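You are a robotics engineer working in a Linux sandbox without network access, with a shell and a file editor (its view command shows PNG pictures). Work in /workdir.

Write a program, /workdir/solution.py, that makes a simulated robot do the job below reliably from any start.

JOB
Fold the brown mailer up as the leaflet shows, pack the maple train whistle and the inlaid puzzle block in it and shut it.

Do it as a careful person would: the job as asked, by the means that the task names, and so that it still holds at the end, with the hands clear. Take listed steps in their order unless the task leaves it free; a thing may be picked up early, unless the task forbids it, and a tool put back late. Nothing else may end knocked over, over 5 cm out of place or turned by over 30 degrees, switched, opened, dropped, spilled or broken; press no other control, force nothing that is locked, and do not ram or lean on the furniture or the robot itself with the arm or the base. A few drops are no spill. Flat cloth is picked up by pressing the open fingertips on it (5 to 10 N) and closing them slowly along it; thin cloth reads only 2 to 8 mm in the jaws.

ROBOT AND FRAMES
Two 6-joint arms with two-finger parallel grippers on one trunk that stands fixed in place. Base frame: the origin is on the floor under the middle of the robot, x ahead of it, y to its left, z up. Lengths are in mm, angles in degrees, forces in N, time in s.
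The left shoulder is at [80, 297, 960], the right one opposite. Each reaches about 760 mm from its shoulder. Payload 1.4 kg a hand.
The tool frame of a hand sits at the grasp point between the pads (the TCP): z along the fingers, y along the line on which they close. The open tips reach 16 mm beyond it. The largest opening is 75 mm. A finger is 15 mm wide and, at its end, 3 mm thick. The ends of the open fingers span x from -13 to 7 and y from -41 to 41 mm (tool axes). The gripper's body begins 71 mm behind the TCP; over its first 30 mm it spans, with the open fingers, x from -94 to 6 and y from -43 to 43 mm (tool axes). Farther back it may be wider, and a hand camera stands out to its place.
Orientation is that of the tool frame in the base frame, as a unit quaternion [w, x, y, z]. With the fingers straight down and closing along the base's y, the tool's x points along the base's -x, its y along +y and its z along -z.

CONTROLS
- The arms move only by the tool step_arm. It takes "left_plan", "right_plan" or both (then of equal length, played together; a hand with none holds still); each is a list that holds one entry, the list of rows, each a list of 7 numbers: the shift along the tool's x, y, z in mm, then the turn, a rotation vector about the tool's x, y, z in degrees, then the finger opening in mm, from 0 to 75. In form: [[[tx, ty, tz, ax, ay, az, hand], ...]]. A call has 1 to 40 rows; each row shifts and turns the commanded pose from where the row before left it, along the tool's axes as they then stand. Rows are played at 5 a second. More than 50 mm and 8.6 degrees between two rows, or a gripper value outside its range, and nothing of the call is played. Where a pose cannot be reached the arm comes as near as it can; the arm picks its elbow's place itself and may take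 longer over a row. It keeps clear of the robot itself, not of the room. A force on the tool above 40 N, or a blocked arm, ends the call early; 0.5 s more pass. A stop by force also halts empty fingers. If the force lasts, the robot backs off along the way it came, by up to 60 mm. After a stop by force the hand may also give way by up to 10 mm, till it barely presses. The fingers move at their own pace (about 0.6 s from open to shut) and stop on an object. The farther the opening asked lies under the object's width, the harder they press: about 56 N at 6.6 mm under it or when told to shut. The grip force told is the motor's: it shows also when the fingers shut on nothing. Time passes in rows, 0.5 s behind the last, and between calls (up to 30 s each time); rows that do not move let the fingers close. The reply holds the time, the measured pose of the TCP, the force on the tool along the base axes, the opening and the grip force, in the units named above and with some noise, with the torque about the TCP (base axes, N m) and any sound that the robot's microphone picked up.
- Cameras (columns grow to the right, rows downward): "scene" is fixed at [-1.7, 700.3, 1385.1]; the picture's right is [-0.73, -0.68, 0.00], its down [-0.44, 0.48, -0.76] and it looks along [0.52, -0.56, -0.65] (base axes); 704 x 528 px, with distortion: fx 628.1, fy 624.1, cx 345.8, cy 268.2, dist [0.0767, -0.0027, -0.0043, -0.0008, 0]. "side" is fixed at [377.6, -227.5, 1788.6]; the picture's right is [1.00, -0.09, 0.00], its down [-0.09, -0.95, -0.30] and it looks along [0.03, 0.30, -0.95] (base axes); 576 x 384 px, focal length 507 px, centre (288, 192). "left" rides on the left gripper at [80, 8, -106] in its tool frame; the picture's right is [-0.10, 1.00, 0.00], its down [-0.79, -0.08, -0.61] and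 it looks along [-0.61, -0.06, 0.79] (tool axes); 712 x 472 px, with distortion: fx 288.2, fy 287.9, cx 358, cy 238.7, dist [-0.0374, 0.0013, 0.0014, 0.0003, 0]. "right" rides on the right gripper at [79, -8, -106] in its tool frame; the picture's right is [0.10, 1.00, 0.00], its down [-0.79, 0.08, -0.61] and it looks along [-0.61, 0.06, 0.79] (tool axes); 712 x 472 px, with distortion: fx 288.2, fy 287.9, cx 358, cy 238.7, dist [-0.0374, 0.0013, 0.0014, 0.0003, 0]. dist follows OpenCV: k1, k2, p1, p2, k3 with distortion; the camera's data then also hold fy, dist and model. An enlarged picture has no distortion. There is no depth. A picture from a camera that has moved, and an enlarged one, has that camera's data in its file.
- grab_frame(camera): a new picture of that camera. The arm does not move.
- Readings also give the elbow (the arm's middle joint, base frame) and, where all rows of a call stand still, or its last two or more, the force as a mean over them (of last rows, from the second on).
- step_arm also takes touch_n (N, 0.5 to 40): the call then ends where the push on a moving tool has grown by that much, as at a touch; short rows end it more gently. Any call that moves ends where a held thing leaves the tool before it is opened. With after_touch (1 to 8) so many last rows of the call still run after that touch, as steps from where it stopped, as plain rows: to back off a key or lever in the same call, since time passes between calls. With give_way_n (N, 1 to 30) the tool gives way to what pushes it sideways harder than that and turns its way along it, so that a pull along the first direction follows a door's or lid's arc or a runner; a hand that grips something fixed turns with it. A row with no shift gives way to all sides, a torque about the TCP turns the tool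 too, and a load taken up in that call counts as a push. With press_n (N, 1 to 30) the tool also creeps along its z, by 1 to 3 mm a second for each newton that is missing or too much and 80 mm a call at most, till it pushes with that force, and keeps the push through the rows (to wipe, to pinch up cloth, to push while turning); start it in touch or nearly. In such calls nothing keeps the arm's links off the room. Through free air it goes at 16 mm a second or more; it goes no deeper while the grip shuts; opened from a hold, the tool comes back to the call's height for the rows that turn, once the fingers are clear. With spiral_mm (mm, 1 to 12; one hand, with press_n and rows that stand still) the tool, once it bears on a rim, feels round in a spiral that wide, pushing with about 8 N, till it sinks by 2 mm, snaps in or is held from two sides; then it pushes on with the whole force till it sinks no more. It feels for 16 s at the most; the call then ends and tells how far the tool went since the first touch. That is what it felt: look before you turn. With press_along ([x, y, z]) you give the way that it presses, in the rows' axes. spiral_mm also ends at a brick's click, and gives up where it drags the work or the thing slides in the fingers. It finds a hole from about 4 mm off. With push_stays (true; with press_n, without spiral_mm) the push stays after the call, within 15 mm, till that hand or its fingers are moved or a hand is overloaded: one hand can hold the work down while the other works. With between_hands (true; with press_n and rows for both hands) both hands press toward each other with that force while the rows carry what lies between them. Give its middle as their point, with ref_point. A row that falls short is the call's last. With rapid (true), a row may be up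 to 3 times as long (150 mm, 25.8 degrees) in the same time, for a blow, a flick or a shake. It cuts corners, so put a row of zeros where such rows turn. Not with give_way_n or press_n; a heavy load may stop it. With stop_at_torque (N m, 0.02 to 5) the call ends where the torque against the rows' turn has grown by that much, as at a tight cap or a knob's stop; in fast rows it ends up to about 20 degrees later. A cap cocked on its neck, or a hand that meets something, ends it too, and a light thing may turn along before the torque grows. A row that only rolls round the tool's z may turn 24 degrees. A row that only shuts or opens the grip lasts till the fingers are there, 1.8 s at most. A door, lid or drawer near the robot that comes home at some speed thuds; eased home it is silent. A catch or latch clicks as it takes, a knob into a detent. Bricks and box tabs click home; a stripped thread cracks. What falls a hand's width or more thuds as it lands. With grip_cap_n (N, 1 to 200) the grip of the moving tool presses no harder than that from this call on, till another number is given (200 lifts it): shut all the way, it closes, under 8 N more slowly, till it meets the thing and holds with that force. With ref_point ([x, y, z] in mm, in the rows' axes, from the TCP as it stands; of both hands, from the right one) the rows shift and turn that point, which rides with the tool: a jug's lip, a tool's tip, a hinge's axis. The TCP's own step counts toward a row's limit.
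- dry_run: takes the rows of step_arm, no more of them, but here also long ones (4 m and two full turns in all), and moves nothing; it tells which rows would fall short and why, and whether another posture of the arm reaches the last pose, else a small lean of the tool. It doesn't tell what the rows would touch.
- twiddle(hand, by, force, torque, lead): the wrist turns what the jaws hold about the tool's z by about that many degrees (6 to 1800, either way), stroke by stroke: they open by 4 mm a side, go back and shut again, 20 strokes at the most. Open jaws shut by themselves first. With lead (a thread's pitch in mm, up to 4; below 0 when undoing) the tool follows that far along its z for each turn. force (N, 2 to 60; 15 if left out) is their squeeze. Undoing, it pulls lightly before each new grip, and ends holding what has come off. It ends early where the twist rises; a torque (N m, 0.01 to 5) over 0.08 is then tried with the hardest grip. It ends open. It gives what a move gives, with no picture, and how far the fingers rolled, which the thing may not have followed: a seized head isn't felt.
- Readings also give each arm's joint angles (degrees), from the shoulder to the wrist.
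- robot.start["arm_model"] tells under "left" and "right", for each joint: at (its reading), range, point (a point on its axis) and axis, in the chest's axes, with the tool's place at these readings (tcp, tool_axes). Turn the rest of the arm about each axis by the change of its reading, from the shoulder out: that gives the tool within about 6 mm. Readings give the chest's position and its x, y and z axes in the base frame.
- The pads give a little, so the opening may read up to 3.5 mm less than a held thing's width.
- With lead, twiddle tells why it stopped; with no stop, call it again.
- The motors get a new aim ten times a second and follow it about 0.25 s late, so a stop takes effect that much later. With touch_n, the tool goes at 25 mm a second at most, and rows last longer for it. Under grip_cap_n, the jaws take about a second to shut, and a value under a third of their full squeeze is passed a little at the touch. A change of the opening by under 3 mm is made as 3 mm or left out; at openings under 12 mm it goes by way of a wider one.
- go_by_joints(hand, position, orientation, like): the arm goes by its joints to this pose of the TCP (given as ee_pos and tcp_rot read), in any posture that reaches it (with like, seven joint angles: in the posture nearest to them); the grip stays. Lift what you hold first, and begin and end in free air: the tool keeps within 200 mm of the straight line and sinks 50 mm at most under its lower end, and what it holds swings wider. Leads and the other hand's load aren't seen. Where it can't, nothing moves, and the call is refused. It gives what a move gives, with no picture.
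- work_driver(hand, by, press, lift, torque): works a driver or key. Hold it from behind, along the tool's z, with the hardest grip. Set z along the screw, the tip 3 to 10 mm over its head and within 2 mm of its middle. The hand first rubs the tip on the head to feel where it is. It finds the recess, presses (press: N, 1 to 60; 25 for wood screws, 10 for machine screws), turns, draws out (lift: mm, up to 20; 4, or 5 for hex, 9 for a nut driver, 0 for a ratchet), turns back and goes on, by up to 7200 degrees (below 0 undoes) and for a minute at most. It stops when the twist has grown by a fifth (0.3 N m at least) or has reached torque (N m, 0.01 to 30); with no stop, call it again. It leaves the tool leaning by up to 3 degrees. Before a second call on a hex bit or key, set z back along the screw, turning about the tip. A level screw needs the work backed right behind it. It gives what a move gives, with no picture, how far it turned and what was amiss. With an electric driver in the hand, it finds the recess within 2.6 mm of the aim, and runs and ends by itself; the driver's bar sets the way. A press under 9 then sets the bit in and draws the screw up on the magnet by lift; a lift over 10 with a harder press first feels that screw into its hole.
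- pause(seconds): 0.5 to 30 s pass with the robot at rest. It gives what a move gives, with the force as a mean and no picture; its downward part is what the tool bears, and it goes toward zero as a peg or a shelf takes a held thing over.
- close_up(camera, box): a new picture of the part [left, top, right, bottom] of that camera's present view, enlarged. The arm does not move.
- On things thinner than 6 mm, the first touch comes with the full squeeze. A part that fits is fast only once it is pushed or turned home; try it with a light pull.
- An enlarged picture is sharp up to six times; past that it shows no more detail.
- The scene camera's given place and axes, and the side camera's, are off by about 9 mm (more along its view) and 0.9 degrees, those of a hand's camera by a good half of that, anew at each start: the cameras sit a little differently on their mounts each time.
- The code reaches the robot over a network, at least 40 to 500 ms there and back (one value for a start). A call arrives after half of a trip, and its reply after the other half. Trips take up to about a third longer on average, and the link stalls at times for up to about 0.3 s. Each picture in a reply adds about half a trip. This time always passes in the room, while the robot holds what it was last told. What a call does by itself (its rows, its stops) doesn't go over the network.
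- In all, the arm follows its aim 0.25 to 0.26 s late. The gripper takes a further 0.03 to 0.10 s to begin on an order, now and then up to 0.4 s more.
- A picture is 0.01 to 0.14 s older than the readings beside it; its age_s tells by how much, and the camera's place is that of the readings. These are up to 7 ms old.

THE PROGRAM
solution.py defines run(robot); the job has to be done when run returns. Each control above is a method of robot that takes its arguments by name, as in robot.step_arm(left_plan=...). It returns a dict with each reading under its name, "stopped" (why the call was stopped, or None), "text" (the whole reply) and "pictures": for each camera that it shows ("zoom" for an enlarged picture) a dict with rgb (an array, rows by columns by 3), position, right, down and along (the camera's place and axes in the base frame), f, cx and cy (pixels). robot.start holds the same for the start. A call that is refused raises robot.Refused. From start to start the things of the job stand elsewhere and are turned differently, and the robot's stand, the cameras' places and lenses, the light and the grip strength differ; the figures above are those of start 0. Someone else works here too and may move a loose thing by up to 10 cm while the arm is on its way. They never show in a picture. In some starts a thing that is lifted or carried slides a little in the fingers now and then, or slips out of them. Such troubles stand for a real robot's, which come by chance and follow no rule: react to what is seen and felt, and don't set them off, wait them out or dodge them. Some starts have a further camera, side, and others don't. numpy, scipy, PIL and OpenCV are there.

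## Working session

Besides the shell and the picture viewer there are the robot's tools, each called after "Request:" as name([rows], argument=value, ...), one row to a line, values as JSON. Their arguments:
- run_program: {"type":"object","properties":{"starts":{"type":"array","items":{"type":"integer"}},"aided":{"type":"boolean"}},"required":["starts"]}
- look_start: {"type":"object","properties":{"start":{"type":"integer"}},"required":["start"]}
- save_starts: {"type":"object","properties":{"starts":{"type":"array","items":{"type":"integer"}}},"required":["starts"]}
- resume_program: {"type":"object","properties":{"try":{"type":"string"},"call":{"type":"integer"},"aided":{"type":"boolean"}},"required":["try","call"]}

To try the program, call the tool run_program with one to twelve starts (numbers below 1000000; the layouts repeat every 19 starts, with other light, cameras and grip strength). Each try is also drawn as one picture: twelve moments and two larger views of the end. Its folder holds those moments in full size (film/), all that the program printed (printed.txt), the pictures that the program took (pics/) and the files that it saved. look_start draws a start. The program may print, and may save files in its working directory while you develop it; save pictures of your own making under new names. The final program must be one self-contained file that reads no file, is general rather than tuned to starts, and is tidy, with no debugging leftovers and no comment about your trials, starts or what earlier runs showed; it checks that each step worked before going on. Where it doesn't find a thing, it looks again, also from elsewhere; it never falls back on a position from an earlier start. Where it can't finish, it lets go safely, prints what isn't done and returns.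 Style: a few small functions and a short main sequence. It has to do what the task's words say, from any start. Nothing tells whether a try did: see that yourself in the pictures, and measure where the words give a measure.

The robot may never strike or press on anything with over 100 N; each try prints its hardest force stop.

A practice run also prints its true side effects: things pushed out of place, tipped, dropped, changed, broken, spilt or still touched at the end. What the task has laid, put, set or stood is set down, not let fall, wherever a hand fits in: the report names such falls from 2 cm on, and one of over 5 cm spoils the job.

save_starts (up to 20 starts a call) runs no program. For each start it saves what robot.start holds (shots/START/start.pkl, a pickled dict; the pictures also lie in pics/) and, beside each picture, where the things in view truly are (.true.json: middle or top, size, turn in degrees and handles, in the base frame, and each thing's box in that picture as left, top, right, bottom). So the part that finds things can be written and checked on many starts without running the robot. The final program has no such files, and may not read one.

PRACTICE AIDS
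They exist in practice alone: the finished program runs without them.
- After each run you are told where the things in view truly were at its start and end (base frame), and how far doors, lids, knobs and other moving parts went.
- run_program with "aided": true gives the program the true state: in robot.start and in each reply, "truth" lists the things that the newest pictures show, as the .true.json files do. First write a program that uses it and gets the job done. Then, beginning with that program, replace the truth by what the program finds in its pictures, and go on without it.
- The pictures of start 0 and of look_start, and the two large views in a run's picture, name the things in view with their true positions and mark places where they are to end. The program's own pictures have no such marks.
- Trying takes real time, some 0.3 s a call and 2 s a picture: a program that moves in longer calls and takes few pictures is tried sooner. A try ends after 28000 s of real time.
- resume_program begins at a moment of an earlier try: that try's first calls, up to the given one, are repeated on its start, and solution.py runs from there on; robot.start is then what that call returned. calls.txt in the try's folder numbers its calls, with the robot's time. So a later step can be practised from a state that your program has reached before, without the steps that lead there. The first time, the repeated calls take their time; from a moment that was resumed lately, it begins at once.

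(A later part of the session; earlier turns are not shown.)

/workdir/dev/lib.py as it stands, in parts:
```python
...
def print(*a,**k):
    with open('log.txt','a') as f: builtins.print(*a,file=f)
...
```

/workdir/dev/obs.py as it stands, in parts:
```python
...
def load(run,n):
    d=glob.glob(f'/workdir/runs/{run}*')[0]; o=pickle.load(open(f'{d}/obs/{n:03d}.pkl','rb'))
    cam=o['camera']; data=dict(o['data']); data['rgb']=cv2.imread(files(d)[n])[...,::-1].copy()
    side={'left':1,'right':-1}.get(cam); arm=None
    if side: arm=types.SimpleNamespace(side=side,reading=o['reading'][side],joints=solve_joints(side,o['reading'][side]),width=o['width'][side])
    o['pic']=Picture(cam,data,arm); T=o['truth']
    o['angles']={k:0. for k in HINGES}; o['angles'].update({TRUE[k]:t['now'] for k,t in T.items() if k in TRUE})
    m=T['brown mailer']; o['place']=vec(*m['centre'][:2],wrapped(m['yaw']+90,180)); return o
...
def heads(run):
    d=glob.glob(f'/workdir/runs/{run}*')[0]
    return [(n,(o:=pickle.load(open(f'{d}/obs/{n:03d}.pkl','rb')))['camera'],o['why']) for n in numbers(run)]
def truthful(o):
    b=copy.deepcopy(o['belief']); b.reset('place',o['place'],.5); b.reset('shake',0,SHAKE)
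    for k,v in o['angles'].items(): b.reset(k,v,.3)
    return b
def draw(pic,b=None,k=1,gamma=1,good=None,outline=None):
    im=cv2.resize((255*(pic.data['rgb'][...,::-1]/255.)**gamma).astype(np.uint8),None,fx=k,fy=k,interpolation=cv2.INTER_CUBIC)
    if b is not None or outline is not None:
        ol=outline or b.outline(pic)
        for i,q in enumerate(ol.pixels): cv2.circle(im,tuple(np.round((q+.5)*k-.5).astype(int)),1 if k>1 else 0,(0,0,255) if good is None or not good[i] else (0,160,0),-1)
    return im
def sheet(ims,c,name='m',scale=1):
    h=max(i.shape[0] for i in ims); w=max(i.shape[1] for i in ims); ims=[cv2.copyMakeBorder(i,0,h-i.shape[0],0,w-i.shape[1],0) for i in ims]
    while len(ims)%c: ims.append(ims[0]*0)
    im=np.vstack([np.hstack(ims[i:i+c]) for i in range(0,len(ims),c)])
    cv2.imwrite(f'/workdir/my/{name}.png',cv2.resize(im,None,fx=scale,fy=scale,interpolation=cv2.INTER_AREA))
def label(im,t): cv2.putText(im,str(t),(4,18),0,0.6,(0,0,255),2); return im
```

```bash
cd /workdir; cat src/i_pack.py src/j_lid.py src/m_main.py; cat dev/harness.py dev/obs.py dev/build.py dev/ed.py
```

```text
# ---------------------------------------------------------------- packing

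@dataclass
class Item:
    name: str
    size: np.ndarray
    spot: float            # where it goes, along the mailer's x
    pose: np.ndarray = None


def make_items():
    return [Item("whistle", vec(110, 32, 17), 31), Item("puzzle block", vec(75, 48, 17), -17)]


def pack_plan(rig, arm, item):
    """Take an item across its width and lay it along a wall of the mailer, leaning away from that wall."""
    lying, width = inverse(rig.belief.place) @ item.pose, item.size[1]

    def stage(centre, heading, leans, favoured, up, opening, touching):
        pitch, flip, lean, tip = grid(range(60, 121, 10), (0, 180), leans, (-10, -5, 0, 5, 10))
        grasps = touch((0, 0, 4.5 - item.size[2] / 2), aim(0, pitch)).tool @ pose(3 * X)
        rise = up + width / 2 * abs(cos_sin(lean)[1]) + (opening < width + 10) * item.size[0] / 2 * abs(cos_sin(tip)[1])
        tools = pose(centre + np.outer(rise, Z), turn(Z, heading) @ turn(X, lean) @ turn(Y, tip) @ turn(Z, flip)) @ grasps
        costs = ((lean - favoured) / 6) ** 2 + ((pitch - 90) / 30) ** 2 + (tip / 7) ** 2 + 1e3 * (opening > width + 10) * abs(tip)
        return Stage(Way(tools, opening), {}, touching, costs, pitch)

    heading, away = to_twist(lying)[5], -np.sign(item.spot)
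    taking = [stage(lying[:3, 3], heading, range(-15, 16, 3), 0, up, width + 22, ("tray", "table")) for up in (55, 0)]
    laying = [stage(vec(item.spot, arm.side * (60 - item.size[0] / 2), BOARD + item.size[2] / 2), 90, away * np.arange(2, 26, 2),
                    away * 11, up, width + 5, ("table", "floor")) for up in (80, 0)]
    return plan(rig, arm, taking + laying)


def pick_up(rig, arm, item, above, around):
    """Grip an item as it is seen to lie from just above it, and lift it."""
    grasp = inverse(item.pose) @ around.tool
    travel(rig, arm, above)
    rig.settle(arm)
    rig.spot(arm, item)
    around = replace(around, tool=item.pose @ grasp)
    rig.move({arm: [around.shifted(35 * Z)]}, pace=10)
    rig.settle(arm)
    rig.move({arm: [around]}, pace=8, rest=2)
    rig.move({arm: [replace(around, opening=0)]}, rest=5, grip_cap_n=200)
    rig.st("grip", arm)
    if abs(arm.width - item.size[1] + 1) > 4:
        rig.move({arm: [around, above]}, pace=10)
        raise Astray
    rig.move({arm: [replace(around.shifted(30 * Z), opening=0)]}, pace=10)
    arm.load = np.array([(*apply(inverse(grasp), (x * item.size[0], 0, 0)), 20) for x in (-0.4, -0.2, 0.2, 0.4)])


def lay_down(rig, arm, item, above, laid):
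    travel(rig, arm, replace(above, opening=0))
    arm.load = arm.load[:0]
    if not arm.holds:
        raise Astray
    rig.settle(arm)
    rig.glance(arm)
    rig.move({arm: [replace(laid.shifted(up * Z), opening=0) for up in (55, 10, 0)]}, pace=8, rest=3)
    rig.st("laid", arm)
    rig.move({arm: [laid]}, rest=4)
    rig.move({arm: [laid.shifted(-25 * laid.tool[:3, 2]), above]}, pace=8)
    item.pose = rig.belief.place @ pose((item.spot, 0, BOARD + item.size[2] / 2), turn(Z, 90))
    rig.picture(arm.name)


def pack(rig, item):
    found = min((pack_plan(rig, arm, item) for arm in rig.arms.values()), key=lambda each: each.cost)
    log("pack", found.arm.name, np.round(found.spares), found.cost)
    ways = [way.within(rig.belief.place) for way in found.ways]
    pick_up(rig, found.arm, item, *ways[:2])
    lay_down(rig, found.arm, item, *ways[2:])


def is_packed(rig, item):
    return (abs(apply(inverse(rig.belief.place), item.pose[:3, 3])) < (50, 80, 45)).all()
# ---------------------------------------------------------------- the lid

TUCKED = 116.0          # here the tuck meets the wings; folded no farther, it springs back against the front wall


def crease_frame(name, angles):
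    """A frame on a panel's crease that rides with its parent: x toward the unfolded panel, z the way that it folds."""
    panel = PANELS[name]
    return panel_pose(panel.parent, angles) @ pose(panel.hinge, axes_from(Z, np.cross(Z, panel.axis)))


def bend_plan(rig, arm, name, farthest):
    """Pinch a flap of the lid and bend it over."""
    slant, flip = grid(range(10, 81, 10), (1, -1))
    outward, along = (X, arm.side * Y) if name == "tuck" else (arm.side * Y, X)
    spot = vec(268, arm.side * 66) if name == "tuck" else vec(198, arm.side * 123)
    grasps = grasps_at(*spot, -between(outward, along, slant), flip)
    return plan(rig, arm, grip_stages(rig, name, grasps, [{name: fold} for fold in np.linspace(rig.belief[name], farthest, 7)]))


def bend(rig, arm, name, farthest):
    ways = pinch(rig, bend_plan(rig, arm, name, farthest))
    rig.move({arm: ways[1:]}, pace=12)
    rig.st("bend", arm, rig.other(arm))
    rig.call("pause", seconds=25)
    rig.move({arm: ways[-2:-4:-1]}, pace=12)
    let_go(rig, arm)
    rig.belief.expect({name: springs_back_to(farthest) + 7})


def rolling_stages(rig, name, tilt, flip, along, radius, moment, farthest):
    """One fingertip bends a flap of the lid on over, while the other comes round behind the lid."""
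    fingers = -between(X, Y, tilt)
    rotation, crease = axes_from(fingers, flip[:, None] * np.cross(Z, fingers)), crease_frame(name, rig.belief.angles)
    start = rig.belief[name]

    def stage(fold, opening, back=0, press=0):
        outward = between(-Z, X, fold)
        tips = radius * between(X, Z, fold) + 2 * outward + np.outer(along, Y) - back * fingers
        ways = touch(tips, rotation, opening, flip, -press * outward).within(crease)
        touching = (name, "lid") if fold > 100 else (name,)
        return Stage(ways, {name: np.clip(fold, start, 175)}, touching, (tilt / 60) ** 2, np.arange(len(tilt)))

    def span(fold):
        return radius * cos_sin(max(fold, 90))[1] + np.interp(fold, (90, 150, 175), (12, 6, -2))

    bending = [stage(fold, span(fold), 0, moment / radius * (fold < 150)) for fold in np.linspace(start + 10, farthest, 7)]
    return [stage(start - 25, 32, 45), stage(start - 25, 32), *bending]


def roll(rig, arm, ways):
    """Go through the waypoints that roll a flap over, with the other hand braced against them."""
    holder = rig.other(arm)
    held = holder.way
    for way in ways:
        braced = replace(held, push=-way.push, at=apply(inverse(held.tool) @ way.tool, FINGERTIP))
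        rig.move({arm: [way], holder: [braced]}, pace=10)
    rig.st("roll", arm, holder)


def flatten_plan(rig, arm):
    tilt, flip, along = grid(range(-40, 41, 10), (1, -1), -arm.side * vec(178, 190))
    return plan(rig, arm, rolling_stages(rig, f"{arm.name} wing", tilt, flip, along, 32, 110, 176))


def flatten(rig, arm):
    """Fold a wing flat onto the lid and keep both squeezed."""
    found = flatten_plan(rig, arm)
    log("flatten", np.round(found.spares), found.cost)
    roll(rig, arm, approach(rig, found)[1:])
    rig.call("pause", seconds=25)
    rig.belief.expect({f"{arm.name} wing": 172}, 3)


def unroll(rig, arm):
    """Open the fingers that squeeze a wing, so that it springs back clear of them."""
    held = Way(arm.tool, 0)
    inward = np.sign(held.tool[:3, 1] @ (rig.belief.place @ panel_pose("lid", rig.belief.angles))[:3, 2]) * held.tool[:3, 1]
    for opening, shift in ((25, 3), (50, 14), (75, 26)):
        rig.move({arm: [replace(held.shifted(shift * inward), opening=opening)]}, pace=6, rest=2)
    rig.move({arm: [arm.way.shifted(-back * held.tool[:3, 2]) for back in (35, 70)]}, pace=8)
    rig.belief.expect({f"{arm.name} wing": 104})
    rig.st("unrolled", arm)


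def back_up(rig, arm):
    """Set the shut fingers behind the back wall, so that the mailer cannot slide away from the other hand."""
    def stage(back):
        return stylus_stage("back", rig.belief.angles, (84, arm.side * 15), arm.side * Y, (10, 20, 30, 40), (25, 35, 45, 55), back, 0)

    found = plan(rig, arm, [stage(50), stage(0)])
    log("back up", np.round(found.spares), found.cost)
    near, there = (way.within(rig.belief.place) for way in found.ways)
    travel(rig, arm, near)
    rig.settle(arm)
    rig.move({arm: [there]}, pace=8)
    return near


def close_plan(rig, arm):
    """The fingers roll the tuck over and ride on its corner with the lid, till it is inside the front wall."""
    tilt, flip, along = grid(range(-30, 31, 10), (1, -1), (-25, 0, 25))

    def stage(lid, lag, opening, tip, finger, press, prop=0, up=0):
        fingers = -between(X, Y, tilt) @ turn(Y, lag).T
        rotation = axes_from(fingers, flip[:, None] * np.cross(turn(Y, lag) @ Z, fingers))
        angles = {**rig.belief.angles, "lid": lid, "tuck": 100}
        ways = touch(tip + np.outer(along, Y), rotation, opening, finger * flip, (-prop, 0, press))
        ways = ways.within(pose(up * Z) @ crease_frame("tuck", angles))
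        return Stage(ways, angles, ("tuck", "lid"), (along / 40) ** 2, np.arange(len(tilt)))

    on_tuck, on_lid = 38 * between(X, Z, TUCKED) + 2 * between(-Z, X, TUCKED), vec(-36, 0, -1.5)
    lids = np.linspace(rig.belief["lid"], 70, 8)
    riding = [stage(lid, lag, 36.5 / cos_sin(lag)[0] - 2, on_tuck, 1, 2, np.interp(lid, (0, 60), (4, 3)))
              for lid, lag in zip(lids, np.interp(lids, (0, 30, 70), (0, 22, 42)))]
    return plan(rig, arm, [*rolling_stages(rig, "tuck", tilt, flip, along, 38, 210, TUCKED), *riding,
                           stage(72, 66, 50, on_lid, -1, 2), stage(78, 78, 50, on_lid, -1, 3),
                           stage(90, 90, 50, on_lid, -1, 12), stage(90, 90, 50, on_lid, -1, 0, up=60)])


def close_lid(rig, arm):
    found, holder = close_plan(rig, arm), rig.other(arm)
    log("close", np.round(found.spares), found.cost)
    ways = approach(rig, found)
    roll(rig, arm, ways[1:9])
    rig.move({arm: [replace(arm.way, opening=0)]}, rest=6, grip_cap_n=7)
    ways[9:17] = [replace(way, opening=0) for way in ways[9:17]]
    rig.move({arm: [ways[9]], holder: [replace(holder.way, push=(0, 0, 0))]}, pace=8)
    rig.st("vee", arm, holder)
    unroll(rig, holder)
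    away = back_up(rig, holder)
    for way in ways[10:]:
        rig.move({arm: [way]}, pace=8, rest=2)
        rig.st("close", arm, holder)
    rig.move({holder: [away]}, pace=15)
    rig.belief.expect({"lid": 90, "tuck": 90}, 5)


def shut_lid(rig):
    first, second = rig.right, rig.left
    pinch(rig, clamp_plan(rig, first))
    survey(rig)
    bend(rig, second, f"{second.name} wing", 120)
    survey(rig)
    flatten(rig, second)
    let_go(rig, first, back=85)
    survey(rig)
    bend(rig, first, f"{first.name} wing", 120)
    survey(rig)
    bend(rig, first, "tuck", 82)
    survey(rig)
    flatten(rig, first)
    unroll(rig, second)
    survey(rig)
    rig.mark("wings")
    close_lid(rig, second)
    survey(rig)
# ---------------------------------------------------------------- the job

def steps(rig):
    raise_walls(rig)
    rig.mark("walls")
    move_to(rig, 385, 195, 0)
    fold_ears(rig)
    rig.mark("ears")
    fold_sides(rig)
    rig.mark("open")
    for item in rig.items:
        insist(rig, f"the {item.name} is not in the mailer", lambda: is_packed(rig, item), pack, item)
    rig.mark("packed")
    move_to(rig, 383, 65, 0)
    rig.mark("placed")
    shut_lid(rig)
"""dev harness round the core: logging, truth, marks for resume"""
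import traceback,sys,os,re,pickle,copy,builtins,glob,time
sys.path.insert(0,'/workdir/dev')
import core
from core import *
import model, geo
np.set_printoptions(precision=1,suppress=True,linewidth=190)
def log(*a):
    with open('log.txt','a') as f: builtins.print(*a,file=f)
core.log=log
def say(*a): log(*a); builtins.print(*a)
TRUE={'front wall':'front','back wall':'back','lid':'lid','tuck flap':'tuck'}
SHORT={'front':'F','back':'B','lid':'lid','tuck':'tuck'}
for s,k in (('left','L'),('right','R')):
    for a,b_,c in (('outer wall','outer','O'),('wall top','rim','T'),('inner wall','inner','I'),('front ear','front ear','f'),('back ear','back ear','b'),('lid wing','wing','W')):
        TRUE[f'{s} {a}']=f'{s} {b_}'; SHORT[f'{s} {b_}']=k+c
class Dev(Rig):
    watch=0; touching=(); tray=pose((486,-243,TABLE),turn(Z,-85))
    def __init__(s,robot):
        super().__init__(robot); s.n=0; s.truth={}; s.marks={}; s.note(robot.start); s.t=0; s.keep=[]
    def note(s,r):
        for t in r.get('truth',[]) or []: s.truth[t['name'].replace('brown mailer ','')]=t
    def call(s,control,**k):
        s.n+=1
        if s.robot is None:
            grips=any(fr.name in('pinch','flatten','pack') for fr in traceback.extract_stack()) and not any(fr.name=='travel' for fr in traceback.extract_stack())
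            for a in s.arms.values():
                a.joints=a.goal; a.reading=linkage(a.side,a.goal)[2]
                if a.opening or f'{a.name}_plan' in k and (a.width>2 or grips): a.width=a.opening or 2*grips
            if sys._getframe(3).f_code.co_name=='fold_side':
                a=sys._getframe(3).f_locals['arm']; a.width=a.opening or 8
            fr=sys._getframe()
            while fr and fr.f_code.co_name not in('pick_up','lay_down'): fr=fr.f_back
            if fr and fr.f_locals['arm'].opening==0: fr.f_locals['arm'].width=fr.f_locals['item'].size[1]-1
            return {'stopped':None,'text':''}
        r=super().call(control,**k)
        if r.get('stopped')=='refused': log('REFUSED',s.n,r['text']); s.n-=1; return r
        s.note(r); s.t=r.get('time',s.t)
        if control not in('grab_frame','close_up'):
            for l in r['text'].split('\n'):
                if l.strip() and not re.match(r'(time|stops so far|left_|right_|chest|(left|right) joints allow)',l): log('   >>',s.n,l[:260])
        return r
    def look(s,camera):
        if s.robot is not None: return super().look(camera)
    def picture(s,camera):
        if s.robot is None: return
        p=super().picture(camera)
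        os.makedirs('obs',exist_ok=True)
        data={k:v for k,v in p.data.items() if k!='rgb'}
        pickle.dump(dict(n=s.n,camera=camera,why=sys._getframe(1).f_code.co_name,data=data,reading={a.side:a.reading for a in s.arms.values()},width={a.side:a.width for a in s.arms.values()},belief=copy.deepcopy(s.belief),truth=copy.deepcopy(s.truth)),open(f'obs/{s.n:03d}.pkl','wb'))
        return p
    def move(s,paths,*a,**k):
        worst=(99,); cur={arm:arm.way for arm in s.arms.values()}; low=(99,)
        for leg in range(max(map(len,paths.values()))):
            nxt={arm:(paths[arm][min(leg,len(paths[arm])-1)] if arm in paths else cur[arm]) for arm in cur}
            for arm in paths:
                q=arm.joints_for(nxt[arm].tool); low=min(low,(round(joint_margin(q)),leg,arm.name,q.round().tolist()))
            if np.linalg.norm(nxt[s.left].tool[:3,3]-nxt[s.right].tool[:3,3])<330 and (leg%2==0 or leg==max(map(len,paths.values()))-1):
                worst=min(worst,(round(model.arm_gap(nxt[s.left].tool,nxt[s.left].opening,nxt[s.right].tool,nxt[s.right].opening)),leg))
            cur=nxt
        for arm in paths:
            g=min(model.body_gap(arm.name,w.tool) for w in paths[arm][::2]+paths[arm][-1:])
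            if g<5: log('!! platform',s.n+1,arm.name,round(g))
        for arm in paths:
            if s.watch:
                g=s.gaps(arm,paths[arm][-1],s.watch); g={k:v for k,v in g.items() if k not in s.touching}
                if g: log('!! near',s.n+1,arm.name,g)
        if worst[0]<8: log('!! hands gap',s.n+1,worst)
        if low[0]<0: log('!! reach',s.n+1,low)
        return super().move(paths,*a,**k)
    def settle(s,*arms,**k):
        super().settle(*arms,**k)
        if s.robot is not None:
            for a in arms:
                with open('trim.txt','a') as f: builtins.print(a.side,*a.goal.round(2),*(a.command-a.joints).round(2),*a.heading.round(2),file=f)
    def true_angles(s): return {TRUE[k]:t['now'] for k,t in s.truth.items() if k in TRUE}
    def true_place(s):
        m=s.truth['brown mailer']; return vec(*m['centre'][:2],wrapped(m['yaw']+90,180))
    def state(s):
        if 'brown mailer' not in s.truth: return ''
        a=s.true_angles(); m=s.truth['brown mailer']
        box=[k for k in HINGES if k not in('lid','tuck') and 'wing' not in k]
        if all(abs(a.get(k,0)-90)<5 for k in box): a={k:v for k,v in a.items() if k not in box}
        for side in HAND.values():
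            mine=[k for k in box if k.startswith(side)]
            if all(abs(a.get(k,0)-90)<5 for k in mine): a={k:v for k,v in a.items() if k not in mine}
        return ' '.join(f'{SHORT[k]}={a[k]:.0f}' for k in HINGES if abs(a.get(k,0))>2.5)+f" | {s.true_place()} z{m['centre'][2]:.0f} t{m.get('tilt')}"
    def tip(s,arm,finger=0): return apply(inverse(s.belief.place)@arm.tool,FINGERTIP+finger*(arm.width/2+1)*Y)
    def st(s,tag,*arms,finger=0):
        log(f'[{s.n}] {tag}',*[f'{a.name[0]}{s.tip(a,finger)} F{(s.belief.place[:3,:3].T@a.force).round().astype(int)} w{a.width:.0f}/{getattr(a,"squeeze",0):.0f}' for a in arms],s.state())
    def mark(s,name):
        s.marks[name]=pickle.dumps({k:v for k,v in s.__dict__.items() if k not in('robot','marks')})
        pickle.dump(s.marks,open('marks.pkl','wb')); log('MARK',name,s.n,f't={s.t:.0f}',s.state(),time.strftime('%H:%M'))
    def sync(s,doubt=0.05):
        "take the angles and the place's change from the truth"
        for k,v in s.true_angles().items(): s.belief.reset(k,v,doubt)
        s.belief.mean[s.belief.slots['place']]=s.true_place()+s.gauge
    def sync_items(s):
        for it,n in zip(s.items,('maple train whistle','inlaid puzzle block')):
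            t=s.truth.get(n)
            if t: it.pose=pose(vec(*t['centre'])+(*s.gauge[:2],0),turn(Z,t['yaw']))
    def study(s,pictures):
        if s.robot is None:
            for k in HINGES: s.belief.reset(k,s.belief[k],.05)
            return
        s.picture('scene'); s.sync(); s.sync_items(); log(f'[{s.n}] t={s.t:.0f} seen',s.state(),*[apply(inverse(s.belief.place),it.pose[:3,3]) for it in s.items if is_packed(s,it)])
    def glance(s,arm):
        if s.robot is None: return
        s.picture(arm.name); before=s.belief['place'].copy(); s.sync()
        if (abs(before-s.belief['place'])>(15,15,6)).any(): log('!! MOVED',before,s.belief['place']); raise Astray
    def spot(s,arm,item):
        if s.robot is None: return
        s.picture(arm.name); before=item.pose; s.sync_items(); d=to_twist(inverse(before)@item.pose)
        if np.linalg.norm(d[:2])>15 or abs(d[5])>10: log('!! ITEM MOVED',d); raise Astray
    def set_gauge(s): s.gauge=s.belief['place']-s.true_place(); log('gauge',s.gauge)
    def gaps(s,arm,way=None,lim=8):
        M=arm.tool if way is None else way.tool
        return model.box_gaps(M,arm.width if way is None else way.opening,{SHORT[k]:v for k,v in s.belief.angles.items()},s.belief.place,arm.name,lim)
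def resume(robot,run,name):
    marks=pickle.load(open(glob.glob(f'/workdir/runs/{run}*')[0]+'/marks.pkl','rb'))
    s=Dev.__new__(Dev); s.__dict__.update(pickle.loads(marks[name])); s.robot=robot; s.marks={name:marks[name]}; s.far_end=getattr(s,'far_end',710); s.near_end=getattr(s,'near_end',200)
    for a in s.arms.values() if robot else ():
        before=a.reading; a.read(robot.start) if 'left_ee_pos' in robot.start else None
        if abs(before-a.reading).max()>1: say('RESUME MISMATCH',a.name,before[:3,3],a.reading[:3,3])
    return s
def begin(robot):
    rig=Dev(robot); rig.belief.reset('place',rig.true_place(),(1,1,.3))
    xs=apply(rig.belief.place,SAMPLE_POINT)[:,0]; rig.near_end,rig.far_end=xs.min(),xs.max()+5
    for arm in rig.arms.values(): park(rig,arm)
    for arm in (rig.left,rig.right):
        calibrate(rig,arm); park(rig,arm); log(arm.name,rig.belief[arm.name],rig.belief.doubt(arm.name))
    rig.set_gauge()
    rig.picture('scene')
    for t,h in (((430,-200,TABLE),10),((430,-200,TABLE),40)):
        travel(rig,rig.right,viewpoint(vec(*t),380,aim(h,85 if h==10 else 70))); rig.picture('right')
    park(rig,rig.right)
    rig.sync_items(); a,b=(it.pose for it in rig.items); rig.tray=on_table((*(a+b)[:2,3]/2,to_twist(a)[5]-3))
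    return rig
"""recorded pictures with their truth"""
from plan import *
import types
@cache
def files(d):
    ns=sorted(int(f[:-4]) for f in os.listdir(d+'/obs')); fs=sorted((f for f in glob.glob(d+'/pics/*.png') if not os.path.basename(f).startswith('000')),key=lambda f:int(os.path.basename(f).split('_')[0]))
    assert len(fs)>=len(ns),(len(fs),len(ns))
    return dict(zip(ns,fs[-len(ns):]))
def load(run,n):
    d=glob.glob(f'/workdir/runs/{run}*')[0]; o=pickle.load(open(f'{d}/obs/{n:03d}.pkl','rb'))
    cam=o['camera']; data=dict(o['data']); data['rgb']=cv2.imread(files(d)[n])[...,::-1].copy()
    side={'left':1,'right':-1}.get(cam); arm=None
    if side: arm=types.SimpleNamespace(side=side,reading=o['reading'][side],joints=solve_joints(side,o['reading'][side]),width=o['width'][side])
    o['pic']=Picture(cam,data,arm); T=o['truth']
    o['angles']={k:0. for k in HINGES}; o['angles'].update({TRUE[k]:t['now'] for k,t in T.items() if k in TRUE})
    m=T['brown mailer']; o['place']=vec(*m['centre'][:2],wrapped(m['yaw']+90,180)); return o
def numbers(run): return sorted(int(f[:-4]) for f in os.listdir(glob.glob(f'/workdir/runs/{run}*')[0]+'/obs'))
def heads(run):
    d=glob.glob(f'/workdir/runs/{run}*')[0]
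    return [(n,(o:=pickle.load(open(f'{d}/obs/{n:03d}.pkl','rb')))['camera'],o['why']) for n in numbers(run)]
def truthful(o):
    b=copy.deepcopy(o['belief']); b.reset('place',o['place'],.5); b.reset('shake',0,SHAKE)
    for k,v in o['angles'].items(): b.reset(k,v,.3)
    return b
def draw(pic,b=None,k=1,gamma=1,good=None,outline=None):
    im=cv2.resize((255*(pic.data['rgb'][...,::-1]/255.)**gamma).astype(np.uint8),None,fx=k,fy=k,interpolation=cv2.INTER_CUBIC)
    if b is not None or outline is not None:
        ol=outline or b.outline(pic)
        for i,q in enumerate(ol.pixels): cv2.circle(im,tuple(np.round((q+.5)*k-.5).astype(int)),1 if k>1 else 0,(0,0,255) if good is None or not good[i] else (0,160,0),-1)
    return im
def sheet(ims,c,name='m',scale=1):
    h=max(i.shape[0] for i in ims); w=max(i.shape[1] for i in ims); ims=[cv2.copyMakeBorder(i,0,h-i.shape[0],0,w-i.shape[1],0) for i in ims]
    while len(ims)%c: ims.append(ims[0]*0)
    im=np.vstack([np.hstack(ims[i:i+c]) for i in range(0,len(ims),c)])
    cv2.imwrite(f'/workdir/my/{name}.png',cv2.resize(im,None,fx=scale,fy=scale,interpolation=cv2.INTER_AREA))
def label(im,t): cv2.putText(im,str(t),(4,18),0,0.6,(0,0,255),2); return im
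"""concatenate src/*.py into dev/core.py (and, with 'final', solution.py)"""
import glob,sys
def build():
    text='\n\n'.join(open(f).read() for f in sorted(glob.glob('/workdir/src/[a-z]_*.py')))
    open('/workdir/dev/core.py','w').write(text); return text
if __name__=='__main__':
    t=build()
    if 'final' in sys.argv: open('/workdir/solution.py','w').write(t)
    print(t.count('\n'),'lines')
import os; os.chdir('/workdir')
def sub(f,a,b,n=1):
    f=find(f); t=open(f).read(); assert t.count(a)>=1,(f,a); open(f,'w').write(t.replace(a,b) if n==0 else t.replace(a,b,n))
def cut(f,a,b,new=''):
    f=find(f); t=open(f).read(); i=t.index(a); j=t.index(b,i) if b else len(t); open(f,'w').write(t[:i]+new+t[j:])
def find(f):
    import glob
    return f if '/' in f else glob.glob(f'src/{f}_*.py')[0]
```

```bash
cd /workdir/dev; cat plan.py | head -50; ls ../runs | tail -40 | tr '\n' ' '; python3 - <<'E'
from obs import *
print(' '.join(f'{n}{c[0]}:{w[:3]}' for n,c,w in heads('062_start38')))
E
```

```text
"""offline feasibility helpers"""
import sys; sys.path.insert(0,'/workdir/dev')
from harness import *
LAY=[(315,253,-24),(330,99,-13),(371,273,8),(468,237,37),(332,276,16),(389,175,-37),(397,57,-13),(264,111,3),(329,240,22),(409,166,8),(467,205,32),(356,51,-6),(367,205,-21),(299,222,-5),(303,160,7),(418,30,4),(325,108,4),(472,242,-39),(276,164,26)]
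def PL(x,y,h): return pose((x,y,TABLE),turn(Z,h))
FLAT={k:0. for k in HINGES}
E0=np.zeros(15)
def margin(side,tool): return joint_margin(readings_for(side,tool,E0))
_c={}
def cloud(g):
    g=round(g)
    if g not in _c:
        P=model.gripper_parts(g); _c[g]=(np.vstack([P['f+'][::3],P['f-'][::3]]),np.vstack([P[k][::2] for k in model.BODY]))
    return _c[g]
def dist(name,M,pts):
    L=apply(inverse(M),pts); d2=outside_by(name,L); dz=abs(L[:,2]-1.5)-1.5
    return np.where((d2<0)&(dz<0),np.maximum(d2,dz),np.hypot(np.maximum(d2,0),np.maximum(dz,0))).min()
def gaps(tool,g,ang,touching=()):
    "tool in box frame"
    f,b=(apply(tool,c) for c in cloud(g)); al=np.vstack([f,b]); out={'table':al[:,2].min()}
    for k,M in panel_poses(np.eye(4),ang).items(): out[k]=dist(k,M,b if k in touching else al)
    return out
def worst(d): k=min(d,key=d.get); return round(d[k]),SHORT.get(k,k)
def platform(tool):
    body=apply(tool,[(8,0,16),(100,0,-120),(-44,0,-190)]+[(x,y,-80) for x in(-94,6) for y in(-64,64)])
    return np.maximum(body[:,0]-160,body[:,2]-872).min()
def grasp(sx,side,r,d,phi,flip):
    c,s=cos_sin(phi)
    return pose((sx*(59+r),side*(95+d),1.5),axes_from(-vec(sx*c,side*s,0),flip*vec(sx*s,-side*c,0)))
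class FakeRobot:
    start=pickle.load(open('/workdir/shots/9/start.pkl','rb'))
def blank_rig(place=(400,180,0),**angles):
    rig=Dev(FakeRobot); rig.robot=None; rig.far_end=2000; rig.belief.reset('place',place,.1); rig.gauge=np.zeros(3)
    rig.tray=pose((486,-243,TABLE),turn(Z,-85))
    for a in rig.arms.values():
        a.joints=PARKED.copy(); a.restart(); a.unsure=False
    for k,v in angles.items(): rig.belief.reset({v:k for k,v in SHORT.items()}[k],v,.1)
    return rig
def why(rig,arm,stages,p):
    out=[]
    for st,w in zip(stages,p.ways):
        pl=rig.belief.place if st.place is None else st.place; r=Room(rig,arm,pl,st.angles,st.touching); w=w.within(pl); s=r.spare(w)
        q=arm.joints_for(w.tool); m=np.minimum(q-JOINT_LOW,JOINT_HIGH-q); d={**r.last,f'j{m.argmin()+1}':m.min()-5,'plat':ease(arm,w)-4.99}; k=min(d,key=d.get)
        out.append(f'{s:.0f}{SHORT.get(k,k)[:4]}')
    return ' '.join(out)
048_start9 049_start9 050_start9 051_start9 052_start9 053_start9 054_start9 055_start9 056_start9 057_start9 058_start9 059_start9 060_start0 060_start17 060_start5 060_start9 061_start19 061_start20 061_start21 061_start22 061_start23 061_start24 061_start25 061_start26 061_start27 061_start29 061_start34 061_start37 062_start38 062_start41 062_start43 062_start44 062_start45 062_start46 062_start48 062_start50 062_start51 062_start53 062_start55 062_start56 6l:loo 8l:loo 10l:loo 12l:loo 14l:loo 16l:loo 19r:loo 21r:loo 23r:loo 25r:loo 27r:loo 29s:beg 31r:beg 33r:beg 36l:gla 47l:sur 50r:sur 52s:stu 54l:gla 67l:sur 70r:sur 72s:stu 74l:gla 86l:sur 89r:sur 91s:stu 93l:gla 103l:sur 106r:sur 108s:stu 110l:gla 121l:sur 124r:sur 126s:stu 129r:gla 140l:sur 143r:sur 145s:stu 147l:gla 159l:sur 162r:sur 164s:stu 166l:gla 178l:sur 181r:sur 183s:stu 185l:gla 196l:sur 199r:sur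 201s:stu 203r:gla 215l:sur 218r:sur 220s:stu 222l:gla 228r:sur 230s:stu 233r:gla 245r:sur 247s:stu 249r:gla 257r:sur 259s:stu 264l:sur 267r:sur 269s:stu 271r:gla 279l:sur 281s:stu 283l:gla 291l:sur 293s:stu 295l:gla 304l:sur 306s:stu 308l:gla 321l:gla 339l:sur 341s:stu 346l:sur 349r:sur 351s:stu 353l:gla 362r:sur 364s:stu 368r:sur 370s:stu 372r:gla 388r:sur 390s:stu 395l:sur 398r:sur 400s:stu 403r:gla 416l:sur 419r:sur 421s:stu 423r:gla 434l:sur 437r:sur 439s:stu 441l:gla 456r:gla 472l:sur 475r:sur 477s:stu 483r:spo 495r:gla 499r:lay 503l:sur 506r:sur 508s:stu 515r:spo 527l:sur 530r:sur 532s:stu 537r:spo 551r:gla 555r:lay 559l:sur 562r:sur 564s:stu 566r:gla 576l:sur 579r:sur 581s:stu 583r:gla 592l:sur 594s:stu 596l:gla 609l:sur 611s:stu 613l:gla 629r:sur 631s:stu 633r:gla 646r:sur 648s:stu 650r:gla 664r:sur 666s:stu 668r:gla 687l:sur 689s:stu 691l:gla 730l:sur 733r:sur 735s:stu
```

```bash
cd /workdir/dev; python3 - <<'E'
from obs import *
R='062_start38'
ims=[]
for n in (47,50,52,178,181,183,279,281,339,395,398,400):
    o=load(R,n); ims.append(label(draw(o['pic'],truthful(o)),n))
sheet(ims,3,'m',0.9)
ims=[]
for n in (559,562,564,609,611,646,687,689,730,733,735,691):
    o=load(R,n); ims.append(label(draw(o['pic'],truthful(o)),n))
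sheet(ims,3,'m2',0.9)
E
```

```text
(no output)
```

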